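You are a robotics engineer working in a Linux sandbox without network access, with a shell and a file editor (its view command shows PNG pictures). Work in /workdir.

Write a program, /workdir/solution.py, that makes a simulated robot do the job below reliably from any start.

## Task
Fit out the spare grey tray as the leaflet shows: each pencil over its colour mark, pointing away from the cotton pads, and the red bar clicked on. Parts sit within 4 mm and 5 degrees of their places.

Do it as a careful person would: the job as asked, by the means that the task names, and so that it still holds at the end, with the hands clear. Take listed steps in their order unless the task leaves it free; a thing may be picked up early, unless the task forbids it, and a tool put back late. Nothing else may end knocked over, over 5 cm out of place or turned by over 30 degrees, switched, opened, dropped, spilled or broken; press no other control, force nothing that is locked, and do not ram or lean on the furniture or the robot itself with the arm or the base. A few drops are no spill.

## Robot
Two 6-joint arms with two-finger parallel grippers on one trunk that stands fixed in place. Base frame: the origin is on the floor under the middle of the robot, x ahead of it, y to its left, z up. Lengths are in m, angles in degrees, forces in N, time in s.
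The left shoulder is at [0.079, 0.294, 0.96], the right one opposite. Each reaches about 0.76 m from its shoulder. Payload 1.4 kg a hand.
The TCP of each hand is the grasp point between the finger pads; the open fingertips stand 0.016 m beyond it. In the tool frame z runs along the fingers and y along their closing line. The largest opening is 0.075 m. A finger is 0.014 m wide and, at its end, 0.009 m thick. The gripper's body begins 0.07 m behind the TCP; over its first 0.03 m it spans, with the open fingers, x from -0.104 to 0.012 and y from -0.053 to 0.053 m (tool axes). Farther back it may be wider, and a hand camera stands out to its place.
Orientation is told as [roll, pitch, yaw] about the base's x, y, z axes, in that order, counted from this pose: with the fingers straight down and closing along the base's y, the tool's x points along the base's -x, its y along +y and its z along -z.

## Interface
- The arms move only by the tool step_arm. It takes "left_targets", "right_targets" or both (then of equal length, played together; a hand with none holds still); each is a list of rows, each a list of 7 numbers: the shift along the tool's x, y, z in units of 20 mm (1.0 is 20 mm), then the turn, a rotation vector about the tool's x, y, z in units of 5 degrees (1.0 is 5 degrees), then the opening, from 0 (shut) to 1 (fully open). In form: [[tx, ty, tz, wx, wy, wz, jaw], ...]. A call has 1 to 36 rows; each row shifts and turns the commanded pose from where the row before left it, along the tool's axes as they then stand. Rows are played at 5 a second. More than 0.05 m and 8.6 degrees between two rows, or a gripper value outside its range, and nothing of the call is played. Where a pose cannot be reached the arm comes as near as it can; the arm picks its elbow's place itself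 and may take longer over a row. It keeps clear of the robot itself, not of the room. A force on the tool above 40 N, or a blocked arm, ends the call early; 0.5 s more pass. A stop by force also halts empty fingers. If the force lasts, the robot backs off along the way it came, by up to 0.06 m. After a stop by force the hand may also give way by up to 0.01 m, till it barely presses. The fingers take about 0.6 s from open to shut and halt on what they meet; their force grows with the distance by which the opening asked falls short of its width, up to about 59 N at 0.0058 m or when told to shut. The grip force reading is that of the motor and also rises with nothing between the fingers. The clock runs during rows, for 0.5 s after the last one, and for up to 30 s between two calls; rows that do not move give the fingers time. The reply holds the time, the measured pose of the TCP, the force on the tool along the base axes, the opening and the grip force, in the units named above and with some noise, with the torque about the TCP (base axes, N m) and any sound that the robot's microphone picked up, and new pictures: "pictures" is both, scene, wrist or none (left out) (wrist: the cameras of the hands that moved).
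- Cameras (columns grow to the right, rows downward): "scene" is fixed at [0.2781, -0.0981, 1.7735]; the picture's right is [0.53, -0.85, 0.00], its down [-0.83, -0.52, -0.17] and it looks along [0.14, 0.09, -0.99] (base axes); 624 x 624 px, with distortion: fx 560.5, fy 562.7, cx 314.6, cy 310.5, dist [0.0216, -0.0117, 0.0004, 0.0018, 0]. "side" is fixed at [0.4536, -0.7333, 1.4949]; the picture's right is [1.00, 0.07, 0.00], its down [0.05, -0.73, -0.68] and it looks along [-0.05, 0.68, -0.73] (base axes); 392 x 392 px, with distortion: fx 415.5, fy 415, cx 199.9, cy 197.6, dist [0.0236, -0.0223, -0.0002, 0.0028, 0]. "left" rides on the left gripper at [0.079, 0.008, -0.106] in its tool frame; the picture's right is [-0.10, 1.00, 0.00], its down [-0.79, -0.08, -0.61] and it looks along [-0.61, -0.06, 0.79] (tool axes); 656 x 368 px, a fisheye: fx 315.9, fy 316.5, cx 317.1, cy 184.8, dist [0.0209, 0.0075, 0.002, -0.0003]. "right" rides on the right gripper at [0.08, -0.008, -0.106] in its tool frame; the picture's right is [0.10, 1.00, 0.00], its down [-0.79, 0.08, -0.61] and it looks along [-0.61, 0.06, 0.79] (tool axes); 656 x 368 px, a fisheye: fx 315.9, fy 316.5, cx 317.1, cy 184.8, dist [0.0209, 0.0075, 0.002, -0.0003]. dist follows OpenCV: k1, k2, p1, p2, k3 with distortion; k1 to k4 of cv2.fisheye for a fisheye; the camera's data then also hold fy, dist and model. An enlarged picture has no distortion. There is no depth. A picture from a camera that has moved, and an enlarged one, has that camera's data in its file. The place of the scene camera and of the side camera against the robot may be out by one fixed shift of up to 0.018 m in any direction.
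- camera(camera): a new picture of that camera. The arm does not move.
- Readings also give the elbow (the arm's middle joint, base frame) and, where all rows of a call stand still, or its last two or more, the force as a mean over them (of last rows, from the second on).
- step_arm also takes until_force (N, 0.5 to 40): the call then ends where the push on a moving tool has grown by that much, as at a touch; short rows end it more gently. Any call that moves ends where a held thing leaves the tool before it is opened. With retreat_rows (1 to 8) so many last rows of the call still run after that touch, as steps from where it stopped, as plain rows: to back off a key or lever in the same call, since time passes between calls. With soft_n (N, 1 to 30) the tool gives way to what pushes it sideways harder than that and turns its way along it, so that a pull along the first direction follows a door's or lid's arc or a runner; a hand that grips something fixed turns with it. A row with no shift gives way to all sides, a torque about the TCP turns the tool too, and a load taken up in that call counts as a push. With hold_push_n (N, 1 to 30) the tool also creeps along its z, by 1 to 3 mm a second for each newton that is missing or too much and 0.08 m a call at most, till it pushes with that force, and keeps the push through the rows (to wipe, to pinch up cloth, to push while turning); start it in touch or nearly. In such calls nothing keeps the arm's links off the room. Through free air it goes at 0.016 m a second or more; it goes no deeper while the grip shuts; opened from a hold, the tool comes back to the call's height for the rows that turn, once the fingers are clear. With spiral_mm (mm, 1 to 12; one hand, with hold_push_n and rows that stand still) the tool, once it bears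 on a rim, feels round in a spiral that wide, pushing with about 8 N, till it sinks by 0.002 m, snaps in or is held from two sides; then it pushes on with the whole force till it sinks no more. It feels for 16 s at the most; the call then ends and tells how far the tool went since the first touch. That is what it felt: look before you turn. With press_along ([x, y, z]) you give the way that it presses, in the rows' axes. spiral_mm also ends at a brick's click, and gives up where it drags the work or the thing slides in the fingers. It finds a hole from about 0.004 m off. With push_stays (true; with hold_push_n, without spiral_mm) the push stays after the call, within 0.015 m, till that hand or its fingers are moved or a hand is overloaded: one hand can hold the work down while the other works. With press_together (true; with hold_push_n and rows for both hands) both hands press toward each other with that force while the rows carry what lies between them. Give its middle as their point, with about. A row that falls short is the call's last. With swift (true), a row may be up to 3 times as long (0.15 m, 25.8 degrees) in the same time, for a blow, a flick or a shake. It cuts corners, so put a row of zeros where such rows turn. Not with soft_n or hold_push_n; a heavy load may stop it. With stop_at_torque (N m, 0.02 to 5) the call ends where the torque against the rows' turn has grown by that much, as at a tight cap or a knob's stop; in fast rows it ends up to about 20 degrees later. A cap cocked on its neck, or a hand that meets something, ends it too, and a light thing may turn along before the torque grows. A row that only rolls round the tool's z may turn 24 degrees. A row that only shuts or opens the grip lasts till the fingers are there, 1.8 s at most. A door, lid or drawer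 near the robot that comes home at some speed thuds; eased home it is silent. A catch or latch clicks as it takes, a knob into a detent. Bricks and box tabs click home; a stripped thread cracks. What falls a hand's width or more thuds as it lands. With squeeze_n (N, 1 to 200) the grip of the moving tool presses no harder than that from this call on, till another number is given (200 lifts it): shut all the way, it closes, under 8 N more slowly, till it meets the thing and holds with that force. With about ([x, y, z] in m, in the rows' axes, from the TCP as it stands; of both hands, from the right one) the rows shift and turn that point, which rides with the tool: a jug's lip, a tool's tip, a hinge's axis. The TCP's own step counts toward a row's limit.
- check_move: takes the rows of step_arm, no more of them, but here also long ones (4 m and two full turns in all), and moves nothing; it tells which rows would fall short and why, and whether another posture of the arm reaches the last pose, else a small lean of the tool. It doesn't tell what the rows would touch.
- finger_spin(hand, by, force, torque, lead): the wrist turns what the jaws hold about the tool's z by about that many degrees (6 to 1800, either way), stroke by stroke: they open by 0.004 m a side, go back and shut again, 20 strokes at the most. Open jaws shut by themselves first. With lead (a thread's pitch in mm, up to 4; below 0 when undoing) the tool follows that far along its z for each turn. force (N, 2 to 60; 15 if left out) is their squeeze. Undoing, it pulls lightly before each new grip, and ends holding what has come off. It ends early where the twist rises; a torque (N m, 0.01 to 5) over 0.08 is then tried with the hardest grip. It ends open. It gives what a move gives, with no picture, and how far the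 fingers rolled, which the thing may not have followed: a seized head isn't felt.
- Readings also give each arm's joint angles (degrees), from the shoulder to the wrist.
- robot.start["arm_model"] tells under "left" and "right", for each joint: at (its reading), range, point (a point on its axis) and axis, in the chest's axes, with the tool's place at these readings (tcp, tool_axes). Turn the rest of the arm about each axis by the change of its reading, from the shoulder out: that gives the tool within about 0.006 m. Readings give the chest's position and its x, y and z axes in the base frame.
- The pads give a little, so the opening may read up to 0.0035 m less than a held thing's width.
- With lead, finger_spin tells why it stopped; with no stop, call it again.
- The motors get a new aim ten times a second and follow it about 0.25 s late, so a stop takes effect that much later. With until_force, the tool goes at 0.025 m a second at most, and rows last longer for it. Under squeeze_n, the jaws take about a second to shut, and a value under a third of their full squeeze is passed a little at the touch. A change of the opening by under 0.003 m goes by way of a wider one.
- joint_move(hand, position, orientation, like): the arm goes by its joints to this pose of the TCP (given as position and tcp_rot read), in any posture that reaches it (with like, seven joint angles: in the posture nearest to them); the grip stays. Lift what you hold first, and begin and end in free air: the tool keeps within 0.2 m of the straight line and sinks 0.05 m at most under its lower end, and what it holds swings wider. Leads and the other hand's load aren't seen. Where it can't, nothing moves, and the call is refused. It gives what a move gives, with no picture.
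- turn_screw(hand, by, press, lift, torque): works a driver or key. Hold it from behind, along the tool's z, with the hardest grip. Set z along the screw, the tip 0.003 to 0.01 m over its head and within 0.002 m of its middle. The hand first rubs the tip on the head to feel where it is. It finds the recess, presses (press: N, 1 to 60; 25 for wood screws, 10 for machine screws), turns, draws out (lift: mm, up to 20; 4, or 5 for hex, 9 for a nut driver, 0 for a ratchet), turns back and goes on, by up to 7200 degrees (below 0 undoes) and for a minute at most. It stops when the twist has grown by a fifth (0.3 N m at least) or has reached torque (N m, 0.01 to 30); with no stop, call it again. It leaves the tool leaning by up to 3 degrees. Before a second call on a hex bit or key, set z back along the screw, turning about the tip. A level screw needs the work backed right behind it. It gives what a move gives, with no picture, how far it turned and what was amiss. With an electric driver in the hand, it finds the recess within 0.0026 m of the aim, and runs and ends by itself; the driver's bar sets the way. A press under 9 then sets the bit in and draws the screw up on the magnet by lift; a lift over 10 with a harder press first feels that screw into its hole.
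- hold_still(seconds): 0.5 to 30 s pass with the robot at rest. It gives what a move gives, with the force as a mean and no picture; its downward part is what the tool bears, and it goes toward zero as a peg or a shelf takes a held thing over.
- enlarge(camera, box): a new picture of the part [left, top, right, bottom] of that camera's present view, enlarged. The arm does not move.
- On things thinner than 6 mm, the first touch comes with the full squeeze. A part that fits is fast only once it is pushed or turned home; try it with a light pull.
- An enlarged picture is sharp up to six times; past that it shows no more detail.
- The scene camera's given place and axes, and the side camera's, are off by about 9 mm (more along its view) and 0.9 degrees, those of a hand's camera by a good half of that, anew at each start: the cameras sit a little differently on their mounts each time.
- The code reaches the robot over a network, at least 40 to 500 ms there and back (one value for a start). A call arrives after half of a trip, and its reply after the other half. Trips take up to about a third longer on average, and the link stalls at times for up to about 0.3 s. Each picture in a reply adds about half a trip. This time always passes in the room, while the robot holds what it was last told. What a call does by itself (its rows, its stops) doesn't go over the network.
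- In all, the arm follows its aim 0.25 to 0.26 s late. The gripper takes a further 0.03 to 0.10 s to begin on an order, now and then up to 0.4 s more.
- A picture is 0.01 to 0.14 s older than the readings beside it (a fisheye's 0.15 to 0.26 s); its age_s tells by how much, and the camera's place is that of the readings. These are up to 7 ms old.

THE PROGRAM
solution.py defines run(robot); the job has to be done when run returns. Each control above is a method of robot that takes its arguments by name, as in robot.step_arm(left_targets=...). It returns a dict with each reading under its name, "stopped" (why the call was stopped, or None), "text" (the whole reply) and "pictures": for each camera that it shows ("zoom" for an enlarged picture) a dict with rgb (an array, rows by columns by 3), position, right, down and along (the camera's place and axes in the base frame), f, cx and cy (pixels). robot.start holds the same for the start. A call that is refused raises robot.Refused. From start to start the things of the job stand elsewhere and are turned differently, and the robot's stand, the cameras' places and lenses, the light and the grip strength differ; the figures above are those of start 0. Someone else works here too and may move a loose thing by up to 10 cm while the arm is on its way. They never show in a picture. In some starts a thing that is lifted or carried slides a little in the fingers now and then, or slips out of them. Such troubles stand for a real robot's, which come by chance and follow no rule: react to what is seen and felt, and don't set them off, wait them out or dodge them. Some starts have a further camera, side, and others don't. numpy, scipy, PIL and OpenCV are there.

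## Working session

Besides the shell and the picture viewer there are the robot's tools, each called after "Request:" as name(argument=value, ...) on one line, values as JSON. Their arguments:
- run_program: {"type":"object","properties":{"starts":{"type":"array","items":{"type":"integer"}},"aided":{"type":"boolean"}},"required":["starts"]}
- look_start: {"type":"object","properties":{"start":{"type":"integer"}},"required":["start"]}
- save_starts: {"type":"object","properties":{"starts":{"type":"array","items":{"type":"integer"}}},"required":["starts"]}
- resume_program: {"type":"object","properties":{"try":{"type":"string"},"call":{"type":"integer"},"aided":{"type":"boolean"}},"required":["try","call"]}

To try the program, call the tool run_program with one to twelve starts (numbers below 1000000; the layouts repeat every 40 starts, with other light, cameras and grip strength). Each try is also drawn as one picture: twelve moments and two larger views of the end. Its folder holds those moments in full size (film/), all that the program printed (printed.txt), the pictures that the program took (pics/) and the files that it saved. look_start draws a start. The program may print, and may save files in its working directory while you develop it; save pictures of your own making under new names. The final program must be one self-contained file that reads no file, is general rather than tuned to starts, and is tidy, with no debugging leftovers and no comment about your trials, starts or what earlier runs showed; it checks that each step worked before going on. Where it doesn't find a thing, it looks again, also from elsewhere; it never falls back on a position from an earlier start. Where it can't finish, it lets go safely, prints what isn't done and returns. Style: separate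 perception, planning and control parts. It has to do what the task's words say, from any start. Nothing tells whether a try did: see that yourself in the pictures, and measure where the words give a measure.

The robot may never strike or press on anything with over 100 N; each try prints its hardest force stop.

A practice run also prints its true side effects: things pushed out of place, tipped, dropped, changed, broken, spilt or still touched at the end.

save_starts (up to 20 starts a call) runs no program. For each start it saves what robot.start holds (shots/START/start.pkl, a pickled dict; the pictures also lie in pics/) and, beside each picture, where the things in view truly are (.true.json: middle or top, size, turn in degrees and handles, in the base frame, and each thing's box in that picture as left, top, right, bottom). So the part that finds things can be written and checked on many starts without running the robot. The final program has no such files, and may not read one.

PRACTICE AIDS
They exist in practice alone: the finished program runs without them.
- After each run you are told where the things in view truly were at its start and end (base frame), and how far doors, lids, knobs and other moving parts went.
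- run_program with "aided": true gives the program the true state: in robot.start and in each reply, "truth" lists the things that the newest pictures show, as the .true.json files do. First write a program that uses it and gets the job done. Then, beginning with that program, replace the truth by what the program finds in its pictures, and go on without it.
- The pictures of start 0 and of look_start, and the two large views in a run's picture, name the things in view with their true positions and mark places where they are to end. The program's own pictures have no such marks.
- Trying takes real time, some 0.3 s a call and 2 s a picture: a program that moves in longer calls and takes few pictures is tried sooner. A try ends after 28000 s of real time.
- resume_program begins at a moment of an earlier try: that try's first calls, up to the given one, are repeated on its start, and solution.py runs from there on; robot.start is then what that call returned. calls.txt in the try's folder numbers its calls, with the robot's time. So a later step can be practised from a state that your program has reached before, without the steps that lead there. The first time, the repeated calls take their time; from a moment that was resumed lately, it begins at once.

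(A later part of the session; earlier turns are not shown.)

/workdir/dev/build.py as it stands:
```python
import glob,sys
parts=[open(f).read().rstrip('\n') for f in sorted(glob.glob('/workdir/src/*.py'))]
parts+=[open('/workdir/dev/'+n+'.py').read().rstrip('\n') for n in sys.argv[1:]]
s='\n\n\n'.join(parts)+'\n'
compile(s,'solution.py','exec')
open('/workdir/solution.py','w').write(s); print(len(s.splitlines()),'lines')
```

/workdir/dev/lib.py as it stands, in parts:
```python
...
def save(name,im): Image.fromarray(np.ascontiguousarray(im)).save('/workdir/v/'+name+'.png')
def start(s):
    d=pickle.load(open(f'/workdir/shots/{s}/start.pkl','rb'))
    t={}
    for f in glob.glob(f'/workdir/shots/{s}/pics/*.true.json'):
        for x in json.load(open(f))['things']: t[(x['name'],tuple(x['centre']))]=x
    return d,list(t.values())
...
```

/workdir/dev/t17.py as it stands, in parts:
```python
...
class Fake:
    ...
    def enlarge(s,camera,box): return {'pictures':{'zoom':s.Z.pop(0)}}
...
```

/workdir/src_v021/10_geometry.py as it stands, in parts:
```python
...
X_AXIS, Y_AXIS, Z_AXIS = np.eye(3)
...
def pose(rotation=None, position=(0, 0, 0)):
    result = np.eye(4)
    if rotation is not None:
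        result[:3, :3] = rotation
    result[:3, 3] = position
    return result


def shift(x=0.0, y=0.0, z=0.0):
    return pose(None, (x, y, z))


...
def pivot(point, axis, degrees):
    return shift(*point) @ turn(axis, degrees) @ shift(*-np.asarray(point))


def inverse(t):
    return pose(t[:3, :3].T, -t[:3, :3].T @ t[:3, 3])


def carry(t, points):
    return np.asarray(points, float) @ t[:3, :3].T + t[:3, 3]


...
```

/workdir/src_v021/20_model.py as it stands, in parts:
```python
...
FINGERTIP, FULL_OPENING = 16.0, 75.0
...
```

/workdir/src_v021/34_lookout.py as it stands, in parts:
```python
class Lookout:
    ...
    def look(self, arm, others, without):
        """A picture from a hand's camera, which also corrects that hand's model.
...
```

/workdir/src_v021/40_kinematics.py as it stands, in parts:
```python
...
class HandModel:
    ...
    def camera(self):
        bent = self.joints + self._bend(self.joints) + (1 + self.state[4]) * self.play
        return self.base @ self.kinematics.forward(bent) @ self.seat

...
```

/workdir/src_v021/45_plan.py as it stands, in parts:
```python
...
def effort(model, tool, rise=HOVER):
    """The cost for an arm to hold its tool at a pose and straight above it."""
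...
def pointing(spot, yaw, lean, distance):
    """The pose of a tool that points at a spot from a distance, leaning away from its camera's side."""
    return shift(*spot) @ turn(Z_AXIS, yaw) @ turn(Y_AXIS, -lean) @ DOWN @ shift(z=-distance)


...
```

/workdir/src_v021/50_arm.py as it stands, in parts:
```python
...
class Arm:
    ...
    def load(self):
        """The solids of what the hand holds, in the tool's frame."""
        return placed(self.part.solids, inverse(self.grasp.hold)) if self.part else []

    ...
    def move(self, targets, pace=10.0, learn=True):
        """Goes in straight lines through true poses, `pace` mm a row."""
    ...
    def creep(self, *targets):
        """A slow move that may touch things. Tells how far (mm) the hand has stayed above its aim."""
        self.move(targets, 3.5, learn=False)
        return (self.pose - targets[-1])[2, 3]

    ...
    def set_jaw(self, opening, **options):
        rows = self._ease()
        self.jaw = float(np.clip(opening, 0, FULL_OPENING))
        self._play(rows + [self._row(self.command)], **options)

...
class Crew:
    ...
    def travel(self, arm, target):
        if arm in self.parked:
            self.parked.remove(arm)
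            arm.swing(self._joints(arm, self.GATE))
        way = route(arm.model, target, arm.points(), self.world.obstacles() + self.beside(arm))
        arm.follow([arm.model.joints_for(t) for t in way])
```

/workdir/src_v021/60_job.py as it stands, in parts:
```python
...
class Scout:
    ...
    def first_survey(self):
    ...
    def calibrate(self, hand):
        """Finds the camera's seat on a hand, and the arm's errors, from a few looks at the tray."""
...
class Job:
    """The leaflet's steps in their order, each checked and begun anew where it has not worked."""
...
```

```bash
cd /workdir && cat > dev/xs2.py <<'E'
import pickle,numpy as np,glob,sys
np.set_printoptions(precision=2,suppress=True,linewidth=170)
D=[(f[-9:-7],)+x for f in glob.glob('runs/%s_start*/xs.pkl'%sys.argv[1]) for x in pickle.load(open(f,'rb'))]
for m in sorted({d[2] for d in D}):
    E=np.array([d[3] for d in D if d[2]==m]); n=np.linalg.norm(E,axis=2)
    print(m,len(E),'rms',np.sqrt((n**2).mean(0)),'max',n.max(0),'y',np.sqrt((E[:,:,1]**2).mean(0)),'hold move %.2f ease move %.2f'%(np.linalg.norm(E[:,-2]-E[:,-3],axis=1).mean(),np.linalg.norm(E[:,-1]-E[:,-2],axis=1).mean()))
for s in sorted({d[0] for d in D}):
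    for h in ('left','right'):
        E=np.array([d[3] for d in D if d[0]==s and d[1]==h]); print(s,h,np.sqrt((E[:,0]**2).mean(0)),E[:,0].mean(0))
E
python dev/xs2.py 024
```

```text
A 48 rms [1.37 1.43 1.05 1.25 1.37 2.07] max [4.58 3.2  2.39 3.09 3.71 8.26] y [0.56 0.58 0.52 0.59 0.62 0.71] hold move 0.14 ease move 0.60
B 48 rms [1.39 1.71 1.43 1.3  1.33 1.42] max [4.34 3.87 4.58 3.08 3.01 3.  ] y [0.76 0.89 0.68 0.71 0.74 0.8 ] hold move 0.12 ease move 0.28
C 48 rms [1.55 1.55 1.51 1.33 1.28 1.58] max [4.47 4.29 4.29 4.29 3.97 6.12] y [0.79 0.71 0.71 0.58 0.55 0.63] hold move 0.13 ease move 0.42
D 48 rms [1.25 1.69 1.81 1.97 2.06 2.14] max [2.99 3.61 4.7  4.41 4.24 4.56] y [0.55 0.71 0.77 0.65 0.68 0.72] hold move 0.42 ease move 0.48
E 48 rms [1.11 1.69 1.64 1.99 2.09 2.22] max [2.08 3.54 4.59 6.75 6.75 6.74] y [0.53 0.61 0.72 0.95 1.01 1.18] hold move 0.18 ease move 0.51
F 48 rms [1.54 1.79 1.81 1.84 1.96 2.22] max [4.3  4.36 5.05 4.97 5.4  6.44] y [0.56 0.72 0.72 0.99 1.03 1.17] hold move 0.19 ease move 0.59
14 left [0.67 0.79 0.9 ] [-0.23  0.35  0.06]
14 right [0.77 0.6  1.13] [-0.19  0.06  0.12]
t2 left [0.71 0.59 1.1 ] [-0.21  0.26 -0.3 ]
t2 right [0.94 0.61 0.82] [ 0.09 -0.25  0.07]
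t5 left [0.48 0.6  0.73] [-0.15  0.11  0.02]
t5 right [0.67 0.51 0.74] [-0.08 -0.03 -0.28]
t9 left [0.73 0.66 1.01] [-0.18  0.2  -0.14]
t9 right [0.91 0.66 1.2 ] [-0.37 -0.08 -0.49]
```

```bash
cd /workdir && sed -n '/^def finger_solids/,$p' src/20_model.py; cat > solution.py <<'E'
def run(robot):
    for c in ('right','scene','side'):
        try: robot.camera(camera=c)
        except robot.Refused as e: print(e)
    print(robot.start['right_position'],robot.start['right_wrist_force'],robot.start['right_wrist_torque'])
E
```

```text
def finger_solids(opening, material="finger"):
    """The two fingers in the tool's frame."""
    sections = [(FINGERTIP, 6.5, -6.5, 0.1, 2.95, 2.95), (-11.1, 6.4, -28.5, 0.78, 7.9, 4.0),
                (-50.0, 7.0, -65.7, 4.2, 24.0, 10.0)]
    return [Solid([(x, side * (opening / 2 + y), z) for z, front, back, inner, outer, rear in pair
                   for x, y in ((front, inner), (back, inner), (front, outer), (back, rear))], material)
            for side in (-1, 1) for pair in (sections[:2], sections[1:])]


def hand_solids(opening):
    """The room that a hand takes up, in the tool's frame: its fingers, and all the rest."""
    sections = [(FINGERTIP, -7, 9.0), (-11, -28.5, 9.5), (-50, -66, 24)]
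    fingers = [Solid([(x, side * (opening / 2 + y), z) for z, back, thickness in pair
                      for x in (back, 7) for y in (0, thickness)], UNKNOWN)
               for side in (-1, 1) for pair in (sections[:2], sections[1:])]
    body = [box((-75, 10), (-opening / 2 - 24, opening / 2 + 24), (-70, -50), UNKNOWN),
            box((-104, 12), (-53, 53), (-100, -70), UNKNOWN), box((-85, 0), (-40, 40), (-250, -100), UNKNOWN),
            box((0, 70), (-14, 14), (-130, -104), UNKNOWN), box((64, 96), (-24, 24), (-126, -92), UNKNOWN)]
    return fingers, body


@functools.lru_cache(maxsize=None)
def hand_points(opening):
    """Points on the fingers and on the rest of a hand, for an opening in whole millimetres."""
    fingers, body = hand_solids(opening)
    return np.vstack([wire(fingers[::2], 3.5), wire(fingers[1::2], 10)]), wire(body, 18)


def hand_mask(opening):
    """What of the hand may hide things from its camera, with a margin."""
    solids = [box((-104, 16), (-opening / 2 - 30, opening / 2 + 30), (-75, -49), UNKNOWN, False),
              box((-104, 16), (-56, 56), (-130, -62), UNKNOWN, False)]
    for finger in finger_solids(opening):
        grown = finger.corners[:, None] + 0.8 * np.array(list(itertools.product((-1, 1), repeat=3)))
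        solids.append(Solid(grown.reshape(-1, 3), UNKNOWN, False))
    return solids
```

Request:
resume_program(try="022_start2", call=546, aided=true)

```text
start 2: the program ran to its end; ended at 1254 s after 3 calls; force stops 0; side effects: pt pads is still touched; pt eraser green is still touched; picture: runs/025_start2/film.png
truly, at the start (base frame, m): tray divider middle [0.431, 0.025, 0.761], turned -90.0 degrees; pencil rest middle [0.53, -0.014, 0.743], turned 167.0 degrees; pencil rest middle [0.496, -0.258, 0.757], turned 63.0 degrees; carmine studio pencil middle [0.322, 0.18, 0.767], turned -90.0 degrees; tangerine studio pencil middle [0.436, 0.18, 0.767], turned 90.0 degrees; lemon studio pencil middle [0.208, 0.18, 0.767], turned -90.0 degrees; leaf studio pencil middle [0.398, 0.18, 0.767], turned -90.0 degrees; turquoise studio pencil middle [0.284, 0.18, 0.767], turned 90.0 degrees; cobalt studio pencil middle [0.474, 0.18, 0.767], turned -90.0 degrees; plum studio pencil middle [0.246, 0.18, 0.767], turned -90.0 degrees; blush studio pencil middle [0.36, 0.18, 0.767], turned -90.0 degrees; banded cotton pad bundle middle [0.438, -0.375, 0.76], turned 9.0 degrees; pink block eraser middle [0.275, -0.448, 0.747], turned -162.0 degrees; green block eraser middle [0.29, -0.29, 0.755], turned -133.0 degrees; clip bar middle [0.425, -0.131, 0.759], turned 82.0 degrees; spare grey tray middle [0.256, -0.095, 0.763], turned -90.0 degrees
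truly, at the end (base frame, m): tray divider middle [0.256, -0.055, 0.765], turned -90.0 degrees; pencil rest middle [0.257, -0.199, 0.761], turned -90.0 degrees; pencil rest middle [0.257, -0.099, 0.761], turned 90.0 degrees; carmine studio pencil middle [0.203, -0.149, 0.768], turned -90.0 degrees; tangerine studio pencil middle [0.218, -0.154, 0.768], turned -90.0 degrees; lemon studio pencil middle [0.208, 0.18, 0.767], turned -90.0 degrees; leaf studio pencil middle [0.249, -0.151, 0.768], turned -90.0 degrees; turquoise studio pencil middle [0.265, -0.153, 0.768], turned -90.0 degrees; cobalt studio pencil middle [0.28, -0.152, 0.768], turned -90.0 degrees; plum studio pencil middle [0.296, -0.152, 0.768], turned -90.0 degrees; blush studio pencil middle [0.311, -0.147, 0.768], turned -90.0 degrees; banded cotton pad bundle middle [0.283, 0.0, 0.765], turned 90.0 degrees; pink block eraser middle [0.275, -0.448, 0.747], turned -162.0 degrees; green block eraser middle [0.219, -0.017, 0.775], turned -90.0 degrees; clip bar middle [0.425, -0.131, 0.759], turned 82.0 degrees; spare grey tray middle [0.256, -0.094, 0.763], turned -90.0 degrees
[0.2115, -0.0201, 0.7978] [-0.9, -1.1, 6.3] [-0.14, -0.31, 0.07]
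```

```bash
cd /workdir && ls runs/025_start2/pics runs/025_start2/film | head -30; python - <<'E'
from PIL import Image
import glob
f=sorted(glob.glob('/workdir/runs/025_start2/pics/*.png')); print(f)
ims=[Image.open(x).convert('RGB') for x in f if 'right' in x][-1:]
g=sorted(glob.glob('/workdir/runs/025_start2/film/*'))
ims+=[Image.open(x).convert('RGB') for x in g if 'end' in x][:2]
print([i.size for i in ims])
W=sum(i.size[0] for i in ims); H=max(i.size[1] for i in ims); o=Image.new('RGB',(W,H)); x=0
for i in ims: o.paste(i,(x,0)); x+=i.size[0]
o.thumbnail((1700,800)); o.save('/workdir/v/a.png')
E
```

```text
runs/025_start2/film:
00_0s.png
01_64s.png
02_100s.png
03_148s.png
04_215s.png
05_345s.png
06_427s.png
07_594s.png
08_823s.png
09_1070s.png
10_1188s.png
11_1254s.png

runs/025_start2/pics:
600_right.json
600_right.png
601_scene.json
601_scene.png
602_side.json
602_side.png
['/workdir/runs/025_start2/pics/600_right.png', '/workdir/runs/025_start2/pics/601_scene.png', '/workdir/runs/025_start2/pics/602_side.png']
[(656, 368)]
```

View /workdir/v/a.png

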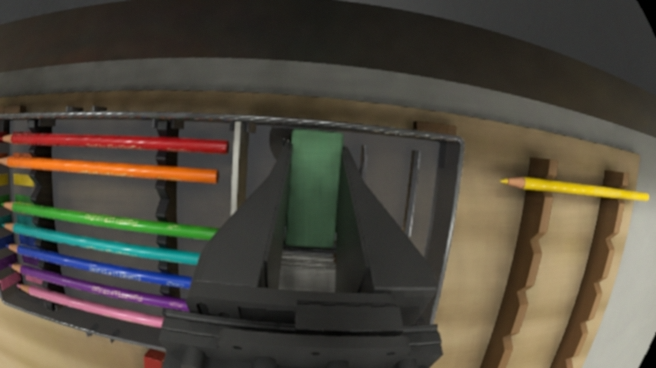

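```bash
cd /workdir && cat > solution.py <<'E'
import numpy as np
def run(robot):
    p=robot.camera(camera='side')['pictures']['side']
    v=np.array([0.25,-0.03,0.81])-np.array(p['position']); z=v@np.array(p['along'])
    u=p['cx']+p['f']*(v@np.array(p['right']))/z; w=p['cy']+p['f']*(v@np.array(p['down']))/z
    robot.enlarge(camera='side',box=[int(u-45),int(w-45),int(u+45),int(w+45)])
    def show(r): print(r['right_position'],r['right_tcp_rot'],r['right_wrist_force'],r['right_wrist_torque'])
    show(robot.start)
E
```

```text
(no output)
```

Request:
resume_program(try="022_start2", call=546, aided=true)

```text
start 2: the program ran to its end; ended at 1254 s after 2 calls; force stops 0; side effects: pt pads is still touched; pt eraser green is still touched; picture: runs/026_start2/film.png
truly, at the start (base frame, m): tray divider middle [0.431, 0.025, 0.761], turned -90.0 degrees; pencil rest middle [0.53, -0.014, 0.743], turned 167.0 degrees; pencil rest middle [0.496, -0.258, 0.757], turned 63.0 degrees; carmine studio pencil middle [0.322, 0.18, 0.767], turned -90.0 degrees; tangerine studio pencil middle [0.436, 0.18, 0.767], turned 90.0 degrees; lemon studio pencil middle [0.208, 0.18, 0.767], turned -90.0 degrees; leaf studio pencil middle [0.398, 0.18, 0.767], turned -90.0 degrees; turquoise studio pencil middle [0.284, 0.18, 0.767], turned 90.0 degrees; cobalt studio pencil middle [0.474, 0.18, 0.767], turned -90.0 degrees; plum studio pencil middle [0.246, 0.18, 0.767], turned -90.0 degrees; blush studio pencil middle [0.36, 0.18, 0.767], turned -90.0 degrees; banded cotton pad bundle middle [0.438, -0.375, 0.76], turned 9.0 degrees; pink block eraser middle [0.275, -0.448, 0.747], turned -162.0 degrees; green block eraser middle [0.29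, -0.29, 0.755], turned -133.0 degrees; clip bar middle [0.425, -0.131, 0.759], turned 82.0 degrees; spare grey tray middle [0.256, -0.095, 0.763], turned -90.0 degrees
truly, at the end (base frame, m): tray divider middle [0.256, -0.055, 0.765], turned -90.0 degrees; pencil rest middle [0.257, -0.199, 0.761], turned -90.0 degrees; pencil rest middle [0.257, -0.099, 0.761], turned 90.0 degrees; carmine studio pencil middle [0.203, -0.149, 0.768], turned -90.0 degrees; tangerine studio pencil middle [0.218, -0.154, 0.768], turned -90.0 degrees; lemon studio pencil middle [0.208, 0.18, 0.767], turned -90.0 degrees; leaf studio pencil middle [0.249, -0.151, 0.768], turned -90.0 degrees; turquoise studio pencil middle [0.265, -0.153, 0.768], turned -90.0 degrees; cobalt studio pencil middle [0.28, -0.152, 0.768], turned -90.0 degrees; plum studio pencil middle [0.296, -0.152, 0.768], turned -90.0 degrees; blush studio pencil middle [0.311, -0.147, 0.768], turned -90.0 degrees; banded cotton pad bundle middle [0.283, 0.0, 0.765], turned 90.0 degrees; pink block eraser middle [0.275, -0.448, 0.747], turned -162.0 degrees; green block eraser middle [0.219, -0.017, 0.775], turned -90.0 degrees; clip bar middle [0.425, -0.131, 0.759], turned 82.0 degrees; spare grey tray middle [0.256, -0.094, 0.763], turned -90.0 degrees
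[0.2115, -0.0201, 0.7978] [2.3, 32.9, 3.0] [-0.9, -1.1, 6.3] [-0.14, -0.31, 0.07]
```

```bash
cd /workdir; cp runs/026_start2/pics/*zoom*.png v/a.png; ls runs/026_start2/pics
```

```text
601_side.json
601_side.png
602_zoom.json
602_zoom.png
```

View /workdir/v/a.png

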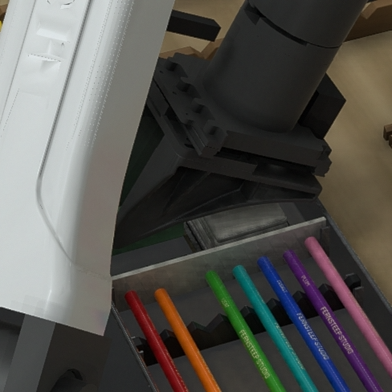

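```bash
cd /workdir && cat > dev/xp.py <<'E'
def run(robot):
    job=Job(robot); job.scout.first_survey(); job.scout.calibrate('right'); arm=job.crew.arms['right']
    rim=np.array([68.65,-60,30.2])
    def probe(T,low,tag):
        job.crew.travel(arm,shift(z=12)@T); job.scout.look(arm)
        arm.move([T]); z=T[2,3]
        while z>low:
            z-=5; A=T.copy(); A[2,3]=z
            if arm.creep(A)>4: break
        else: tag+=' FREE'
        p=carry(inverse(arm.pose),np.r_[rim[0],arm.pose[1,3],rim[2]-1.3])
        print(tag,np.round(p,1),np.round(arm.reply['right_wrist_force'],1))
        arm.move([T],5,False)
    arm.set_jaw(23)
    for lean in (40,):
        for d in (8,14,20,26,32,38,44,50,56,62,68,76,84,92):
            for yaw in (0,180):
                T=pointing((rim[0]-d,-60,40),yaw,lean,FINGERTIP)
                if T[0,2]<0: break
            probe(T,T[2,3]-32,'lean %d d %d'%(lean,d))
    for d in (25,32,39,46,53):
        for yaw in (90,):
            for roll in (45,-45):
                T=pivot((rim[0]-d,-60,50),Y_AXIS,roll)@pointing((rim[0]-d,-60,50),yaw,0,FINGERTIP)
                if T[0,2]<0: break
        if effort(arm.model,T)<np.inf: probe(T,T[2,3]-34,'roll d %d'%d)
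E
python dev/build.py xp
```

```text
2411 lines
```

Request:
run_program(starts=[7], aided=true)

```text
start 7: the program ran to its end; ended at 402 s after 106 calls; force stops 0; side effects: none; picture: runs/027_start7/film.png
truly, at the start (base frame, m): tray divider middle [0.431, -0.025, 0.761], turned -90.0 degrees; pencil rest middle [0.495, -0.174, 0.757], turned 102.0 degrees; pencil rest middle [0.355, -0.375, 0.757], turned -42.0 degrees; carmine studio pencil middle [0.322, 0.13, 0.767], turned -90.0 degrees; tangerine studio pencil middle [0.436, 0.13, 0.767], turned 90.0 degrees; lemon studio pencil middle [0.208, 0.13, 0.767], turned -90.0 degrees; leaf studio pencil middle [0.398, 0.13, 0.767], turned -90.0 degrees; turquoise studio pencil middle [0.284, 0.13, 0.767], turned 90.0 degrees; cobalt studio pencil middle [0.474, 0.13, 0.767], turned -90.0 degrees; plum studio pencil middle [0.246, 0.13, 0.767], turned -90.0 degrees; blush studio pencil middle [0.36, 0.13, 0.767], turned -90.0 degrees; banded cotton pad bundle middle [0.198, -0.424, 0.76], turned 73.0 degrees; pink block eraser middle [0.451, -0.342, 0.755], turned -171.0 degrees; green block eraser middle [0.358, -0.506, 0.747], turned -81.0 degrees; clip bar middle [0.442, -0.285, 0.758], turned 87.0 degrees; spare grey tray middle [0.256, -0.145, 0.763], turned -90.0 degrees
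truly, at the end (base frame, m): tray divider middle [0.431, -0.025, 0.761], turned -90.0 degrees; pencil rest middle [0.495, -0.174, 0.757], turned 102.0 degrees; pencil rest middle [0.355, -0.375, 0.757], turned -42.0 degrees; carmine studio pencil middle [0.322, 0.13, 0.767], turned -90.0 degrees; tangerine studio pencil middle [0.436, 0.13, 0.767], turned 90.0 degrees; lemon studio pencil middle [0.208, 0.13, 0.767], turned -90.0 degrees; leaf studio pencil middle [0.398, 0.13, 0.767], turned -90.0 degrees; turquoise studio pencil middle [0.284, 0.13, 0.767], turned 90.0 degrees; cobalt studio pencil middle [0.474, 0.13, 0.767], turned -90.0 degrees; plum studio pencil middle [0.246, 0.13, 0.767], turned -90.0 degrees; blush studio pencil middle [0.36, 0.13, 0.767], turned -90.0 degrees; banded cotton pad bundle middle [0.198, -0.424, 0.76], turned 73.0 degrees; pink block eraser middle [0.451, -0.342, 0.755], turned -171.0 degrees; green block eraser middle [0.358, -0.506, 0.747], turned -81.0 degrees; clip bar middle [0.442, -0.285, 0.758], turned 87.0 degrees; spare grey tray middle [0.256, -0.145, 0.763], turned -90.0 degrees
lean 40 d 8 [ 15.9 -18.   16.7] [-1.8 -0.9  0.2]
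lean 40 d 14 [ 19.2 -21.4  12.9] [-2.   0.   0.4]
lean 40 d 20 [ 22.1 -24.5   8.5] [-1.   0.1  1.1]
lean 40 d 26 [ 25.5 -28.    4.1] [-0.8  0.1  0.8]
lean 40 d 32 [ 28.2 -30.7   1.5] [-1.1  0.5  0.3]
lean 40 d 38 [ 31.8 -34.2  -2.5] [-0.3  1.   0.8]
lean 40 d 44 [ 34.7 -37.1  -7.4] [-1.7 -0.2  1.2]
lean 40 d 50 [ 38.3 -40.4 -10.9] [-1.3  0.5  1.3]
lean 40 d 56 [ 41.2 -43.2 -13.9] [-1.9  0.3  1.7]
lean 40 d 62 [ 44.5 -46.  -18. ] [ 0.3 -0.2  0.2]
lean 40 d 68 [ 47.2 -48.3 -21.9] [-1.7  0.8  0.7]
lean 40 d 76 [ 52.7 -52.8 -27.2] [-1.6  0.3  1.1]
lean 40 d 84 [ 56.5 -56.4 -31.8] [-0.6 -0.1  0.5]
lean 40 d 92 [ 61.6 -60.  -37.4] [-2.2 -0.6  0.9]
```

```bash
cd /workdir && ls && wc -l src/*.py && python dev/build.py && python -c "import solution" && ls runs | tail -5
```

```text
dev
m.py
pics
runs
shots
solution.py
src
src_v019
src_v020
src_v021
start0
v
    13 src/00_head.py
   176 src/10_geometry.py
   167 src/20_model.py
   132 src/21_parts.py
    70 src/30_view.py
   164 src/31_fit.py
    76 src/32_locate.py
   271 src/33_find.py
   115 src/34_lookout.py
   218 src/40_kinematics.py
   350 src/45_plan.py
   211 src/50_arm.py
   396 src/60_job.py
  2359 total
2383 lines
024_start5
024_start9
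025_start2
026_start2
027_start7
```

```bash
cd /workdir && cat src/60_job.py
```

```text
# ======================================================================
# Control: the job
# ======================================================================


class GiveUp(Exception):
    """The job cannot be finished."""


class Scout:
    """Moves the cameras to where they show what has to be known."""

    SWEEP = ((170, -220), (200, 0), (170, 220), (0, 220), (0, 0), (0, -240))

    def __init__(self, lookout, crew, world):
        self.lookout, self.crew, self.world = lookout, crew, world

    def look(self, arm, without=None):
        """A look from where a hand is. If that is at odds with the board, it finds its bearings from higher up."""
        view = self.lookout.look(arm, self.crew.beside(arm), without)
        if not view.at_odds:
            return view
        if len(self.crew.at_work()) == 1:
            arm.model.loosen()
            for swing in (40, -40, 0):
                self.aim(arm, (40, 0, 0), [swing], 190)
                if self.lookout.look(arm, [], without).fixed:
                    break
        raise Setback("the board does not show where it should")

    def aim(self, arm, spot, swings, distance):
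        """Points a hand at a spot, turned by one of `swings` from the arm's line of reach, as far as it can."""
        reach = heading(np.asarray(spot) - carry(arm.model.base, arm.kinematics.points[0]))
        target = vantage(arm.model, spot, [reach + swing for swing in swings], distance)
        if target is not None:
            with contextlib.suppress(OutOfReach):
                self.crew.travel(arm, target)

    def look_from(self, arm, spot, swings, distance, without=None):
        self.aim(arm, spot, swings, distance)
        return self.look(arm, without)

    def first_survey(self):
        for arm in self.crew.at_work():
            arm.anchor()
            self.crew.swing_aside(arm)
        surveys = (self.lookout.survey(camera) for camera in self.lookout.cameras)
        survey = next((survey for survey in surveys if survey), None)
        if survey is None:
            raise Setback("the board does not show")
        self.lookout.locate(survey, self.world.parts)
        for model in self.crew.models.values():
            model.begin(self.lookout.board)

    def calibrate(self, hand):
        """Finds the camera's seat on a hand, and the arm's errors, from a few looks at the tray."""
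        arm = self.crew.call_up(hand)
        model, views = arm.model, []
        for y, swing, distance in ((60, 45, 160), (-60, -50, 110), (0, 0, 130), (60, 50, 100), (0, 0, 80)):
            views.append(self.look_from(arm, (10, y, 0), [swing], distance))
            if model.mount is model.lens:
                mount = fit_mount(views, model.lens, arm.opening)
                model.mount = model.mount if mount is None else mount
        mount = fit_mount(views, model.lens, arm.opening)
        if mount is None or sum(view.fixed for view in views) < 2:
            raise Setback("its pictures do not match the board and the fingers")
        model.mount = mount

    def look_round(self, arm, part):
        """Looks from other sides for a part that does not show where it was. Tells whether it is found."""
        for swings, distance in (((-45, 45), 110), ((0,), 170)):
            if self.lookout.track(self.look_from(arm, part.pose[:3, 3], swings, distance, part), part):
                return True
        return False

    def search(self, part):
        """Looks for a part with the fixed cameras, and then with the hands' cameras all over the board."""
        self.crew.call_up()
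        for camera in self.lookout.cameras:
            survey = self.lookout.survey(camera)
            if survey:
                self.lookout.locate(survey, [part])
            if part.pose is not None:
                return
        for x, y in self.SWEEP:
            in_base = carry(self.lookout.board, (x, y, 0))
            view = self.look_from(self.crew.call_up("left" if in_base[1] > 0 else "right"), (x, y, 0), [0], 150)
            if self.lookout.track(view, part):
                return
        raise Setback("it is nowhere to be seen")

    def inspect(self, part, view=None):
        """Takes note of how a part sits in its place. Unless a view leaves no doubt, it looks from the side."""
        arm = self.crew.nearest()
        across = heading(part.goal[:3, 0]) - heading(part.goal[:3, 3] - arm.model.stand[:3, 3])
        sighting = view and self.lookout.in_place(view, part)
        if not (sighting and sighting.clear and part.sits(sighting.pose, 0.6)):
            for swing, distance in ((90, 90), (45, 120)):
                view = self.look_from(arm, part.goal[:3, 3], [across - swing, across + swing], distance, part)
                sighting = self.lookout.in_place(view, part)
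                if sighting.likely:
                    break
        part.seen_at(sighting.pose if sighting.likely else None)

    def review(self):
        """Looks over all that has been laid loose into the tray."""
        for kind, y in (("pencil", PENCIL_Y), ("block", DIVIDER_Y + 45)):
            view = self.look_from(self.crew.nearest(), (0, y, RIM_Z), [0], 110)
            for part in self.world.parts:
                if part.fitted and part.kind == kind:
                    self.inspect(part, view)


class Fitter:
    """Picks parts up and brings them to their places."""

    def __init__(self, scout):
        self.scout, self.lookout, self.crew, self.world = scout, scout.lookout, scout.crew, scout.world

    def planner(self, part):
        return Planner(self.world, self.crew.models, part)

    def fit(self, part):
        for _ in range(3):
            if part.pose is None:
                self.scout.search(part)
            if part.sits(part.pose):
                self.scout.inspect(part)
            if not (part.fitted or part.only_slid()):
                self.deliver(self.pick_up(part))
            for _ in range(3):
                if part.only_slid():
                    self.slide_home(part)
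            if part.fitted:
                return
        raise Setback("it has only been moved about")

    def pick_up(self, part):
        """Takes a part where it lies, and tells which arm holds it."""
        pick, looked_round = self.planner(part).plan(), False
        for _ in range(5):
            if pick is None:
                part.pose = None
                raise Setback("no hand can take it where it lies")
            arm = self.crew.call_up(pick.grasp.hand)
            self.crew.travel(arm, outlook(arm.model, pick.tool))
            if not self.lookout.track(self.scout.look(arm, part), part) and not looked_round:
                looked_round = self.scout.look_round(arm, part)
                if not looked_round:
                    part.pose = None
                    raise Setback("it is not where it was")
            pick = self.planner(part).plan(pick.grasp)
            if pick and pick.grasp.hand == arm.hand and max(gap(arm.pose, outlook(arm.model, pick.tool))) < 18:
                arm.set_jaw(pick.opening)
                arm.move([backed_off(pick.tool, 16)])
                part.tried.append(pick.grasp)
                self.grip(arm, part, part.pose, pick.grasp, pick.tool)
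                part.pose, part.seated = None, False
                arm.creep(shift(z=8) @ arm.pose)
                arm.move([shift(z=HOVER - 8) @ arm.pose])
                return arm
        raise Setback("it does not keep still")

    def grip(self, arm, part, part_pose, grasp, tool):
        """Moves open fingers round a part, down onto the ground if it is that low, and shuts them on it."""
        arm.creep(tool)
        arm.settle(tool, 1.8)
        if gap(arm.pose, tool)[0] > 4:
            raise Setback("the fingers have met something")
        grounds = [solid for solid in self.world.solids(part) if solid.material in GROUNDS]
        if clearance(grounds, carry(tool, hand_points(math.ceil(grasp.width))[0])).min() < 2:
            arm.creep(shift(z=-4) @ tool)
        arm.set_jaw(0, squeeze_n=12 if part.material == "pads" else 25)
        if not max(grasp.width - 6, 0.8) < arm.opening < grasp.width + (7 if part.kind == "bar" else 4):
            raise Setback("the fingers have not shut on it")
        offset = step_of(inverse(part_pose @ grasp.hold) @ arm.pose)
        arm.part, arm.grasp = part, grasp._replace(hold=grasp.hold @ nudge(offset * [1, 0, 1, 0, 1, 0]),
                                                   width=max(grasp.width, arm.opening))

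    def check_hold(self, arm):
        """Takes note of how the hand's camera now shows the part in the hand."""
        view = self.scout.look(arm)
        hold = self.lookout.in_hand(view, arm) if arm.opening > 0.8 else None
        if hold is None:
            raise Setback("it does not show in the hand")
        arm.grasp = arm.grasp._replace(hold=hold)

    def deliver(self, arm):
        """Brings a held part to its place, or to a free spot from which it can be taken better."""
        part = arm.part
        way = self.planner(part).onward(arm.grasp)
        for _ in range(5):
            if way is None:
                raise Setback("it cannot be brought to its place as it is held")
            if isinstance(way, Handover):
                arm = self.hand_over(arm, way)
            else:
                self.crew.travel(arm, shift(z=HOVER) @ way.place @ arm.grasp.hold)
                self.check_hold(arm)
            way = self.planner(part).onward(arm.grasp, way)
            if isinstance(way, Put) and max(gap(arm.part_pose, shift(z=HOVER) @ way.place)) < 14:
                break
        else:
            raise Setback("it does not keep still in the hand")
        if way.final and part.kind == "wall":
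            self.slot_in(arm, way.place)
        elif way.final and part.kind == "bar":
            self.click_on(arm, way.place)
        else:
            self.lower(arm, way.place)
        self.let_go(arm, way.opening)
        if way.final and part.kind == "bar":
            part.seen_at(part.goal)
        elif way.final:
            self.scout.inspect(part, None if part.kind == "wall" else self.scout.look(arm, part))
            if not (part.fitted or part.only_slid()):
                raise Setback("it does not sit in its place")

    def slide_home(self, part):
        """Drags a pencil along its notches to its place, wedged between the tips of the fingers."""
        touch = self.planner(part).touch()
        if touch is None:
            raise Setback("no hand reaches it")
        arm = self.crew.call_up(touch.hand)
        self.crew.travel(arm, shift(z=HOVER) @ touch.tool)
        sighting = self.lookout.in_place(self.scout.look(arm, part), part)
        if sighting.clear:
            part.seen_at(sighting.pose)
        if part.only_slid():
            arm.set_jaw(5.5)
            arm.move([shift(z=7) @ touch.tool])
            arm.settle(shift(z=7) @ touch.tool, 1.5)
            arm.creep(shift(z=-4.5) @ touch.tool)
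            arm.drag(shift(z=-4.5) @ touch.tool, -part.slide(part.pose) * part.goal[:3, 0])
            arm.creep(shift(z=8) @ arm.pose)
            arm.move([shift(z=HOVER) @ touch.tool])
            arm.set_jaw(FULL_OPENING)
            self.scout.inspect(part, self.scout.look(arm, part))

    def hand_over(self, giver, meeting):
        """Passes a part to the other hand, and tells which arm that is."""
        part, grasp = giver.part, meeting.grasp
        taker = self.crew.arms[grasp.hand]
        self.crew.travel(giver, meeting.place @ giver.grasp.hold)
        self.check_hold(giver)
        taker.set_jaw(grasp.width + 24)
        where = giver.part_pose
        self.crew.travel(taker, where @ grasp.hold @ shift(z=-75))
        for back in (65, 35):
            taker.move([where @ grasp.hold @ shift(z=-back)])
            where = self.lookout.offered(self.scout.look(taker), giver, where)
            if where is None:
                raise Setback("the other hand does not see it")
        taker.move([where @ grasp.hold @ shift(z=-16)])
        self.grip(taker, part, where, grasp, where @ grasp.hold)
        giver.set_jaw(giver.grasp.width + 12)
        giver.part = None
        giver.move([giver.pose @ shift(z=-55)], 6)
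        giver.set_jaw(FULL_OPENING)
        self.crew.park(giver)
        return taker

    @staticmethod
    def lower(arm, place):
        tool = place @ arm.grasp.hold
        arm.move([shift(z=12) @ tool])
        arm.settle(shift(z=12) @ tool, 2.0)
        if arm.creep(tool) < 5:
            arm.settle(tool, 1.5)

    def slot_in(self, arm, place):
        """Dips one end of a wall into the tray, slides that end home, and lets the other follow."""
        part = arm.part
        depth, insets = (21.0, (1.8, 4.0, 0.0, 2.5)) if part.material == "divider" else (24.5, (6.0, 8.0, 4.0))

        def at(inset, height, tilt):
            return dipped(part, place, arm.grasp.hold, inset, height, tilt)

        for inset in insets:
            arm.move([at(inset, RIM_Z + 6, DIP)], 8)
            self.check_hold(arm)
            arm.settle(at(inset, RIM_Z + 6, DIP), 1.5)
            if (arm.creep(at(inset, depth, DIP)) < 4.5
                    and arm.creep(at(-3, depth, DIP), at(-3, depth - 1, 0), at(-1, 15, 0)) < 4.5
                    and arm.creep(at(0, FLOOR_Z - 1.5, 0)) < 5.5):
                return
            self.lift(arm, RIM_Z + 8)
        raise Setback("it does not go down its slots")

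    def click_on(self, arm, place):
        """Sets the bar's legs over the rim and presses it down, a little aside each time that it does not snap."""
        arm.heard = ""
        for x, y in ((0, 0), (0, 0), (2.5, 0), (-2.5, 0), (0, 1.5), (0, -1.5)):
            self.lower(arm, shift(x, y, 2) @ place)
            arm.press(20)
            if "snap" in arm.heard or "click" in arm.heard:
                return
            self.lift(arm, RIM_Z + 12)
            self.check_hold(arm)
        raise Setback("it does not click on")

    @staticmethod
    def lift(arm, height):
        """Raises a hand until it and its load are above a height."""
        rise = height - carry(arm.pose, arm.points())[:, 2].min()
        if rise > 0:
            arm.move([shift(z=rise) @ arm.pose], 5, learn=False)

    @staticmethod
    def let_go(arm, opening):
        part, where = arm.part, arm.part_pose
        arm.set_jaw(opening)
        part.pose, arm.part = part.upright(where), None
        arm.creep(backed_off(arm.pose, 12))
        arm.move([shift(z=HOVER) @ arm.pose])
        arm.set_jaw(FULL_OPENING)

    def free_hands(self):
        """After a setback: lays down what a hand still holds, and leaves the hands open and clear."""
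        for arm in sorted(self.crew.at_work(), key=lambda arm: arm.part is not None):
            if arm.part and arm.opening < max(arm.grasp.width - 6, 0.8):
                arm.part = None
            if arm.part:
                self.crew.call_up(arm.hand)
                self.lift(arm, RIM_Z + 35)
                put = self.planner(arm.part).aside(arm.grasp)
                self.crew.travel(arm, shift(z=RIM_Z + 35) @ put.place @ arm.grasp.hold)
                self.lower(arm, put.place)
                self.let_go(arm, put.opening)
            elif arm.jaw < FULL_OPENING:
                arm.set_jaw(max(arm.jaw, arm.opening + 5))
                arm.creep(backed_off(arm.pose, 12))
                self.lift(arm, RIM_Z + 15)
                arm.set_jaw(FULL_OPENING)


class Job:
    """The leaflet's steps in their order, each checked and begun anew where it has not worked."""

    def __init__(self, robot):
        self.troubles = (Setback, robot.Refused)
        self.world = World()
        self.crew = Crew(robot, self.world)
        self.scout = Scout(Lookout(robot, self.world), self.crew, self.world)
        self.fitter = Fitter(self.scout)

    def persist(self, name, step, attempts):
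        for attempt in range(attempts):
            try:
                if attempt:
                    self.fitter.free_hands()
                return step()
            except self.troubles as trouble:
                print(f"{name}: {trouble}")
        raise GiveUp(name)

    def do(self):
        self.persist("first survey", self.scout.first_survey, 3)
        for hand in self.crew.arms:
            self.persist(f"{hand} camera", functools.partial(self.scout.calibrate, hand), 3)
        *contents, bar = self.world.parts
        self.complete(contents)
        self.fit(bar)
        self.persist("review", self.scout.review, 3)

    def fit(self, part):
        self.persist(part.name, functools.partial(self.fitter.fit, part), 6)

    def complete(self, parts):
        """Fits those of some parts that are not in their places, until a review finds them all there."""
        for _ in range(3):
            for part in parts:
                if not part.fitted:
                    self.fit(part)
            self.persist("review", self.scout.review, 3)
            if all(part.fitted for part in parts):
                return
        raise GiveUp("parts do not stay in their places")

    def withdraw(self):
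        self.fitter.free_hands()
        self.crew.call_up()


def run(robot):
    job = Job(robot)
    try:
        job.do()
    except GiveUp as step:
        print(f"Given up at: {step}")
    try:
        job.persist("withdrawing", job.withdraw, 3)
    except GiveUp:
        print("Not done: the hands are not clear")
    missing = [part.name for part in job.world.parts if not part.fitted]
    print("Not done: " + ", ".join(missing) if missing else "The tray is fitted out.")
```

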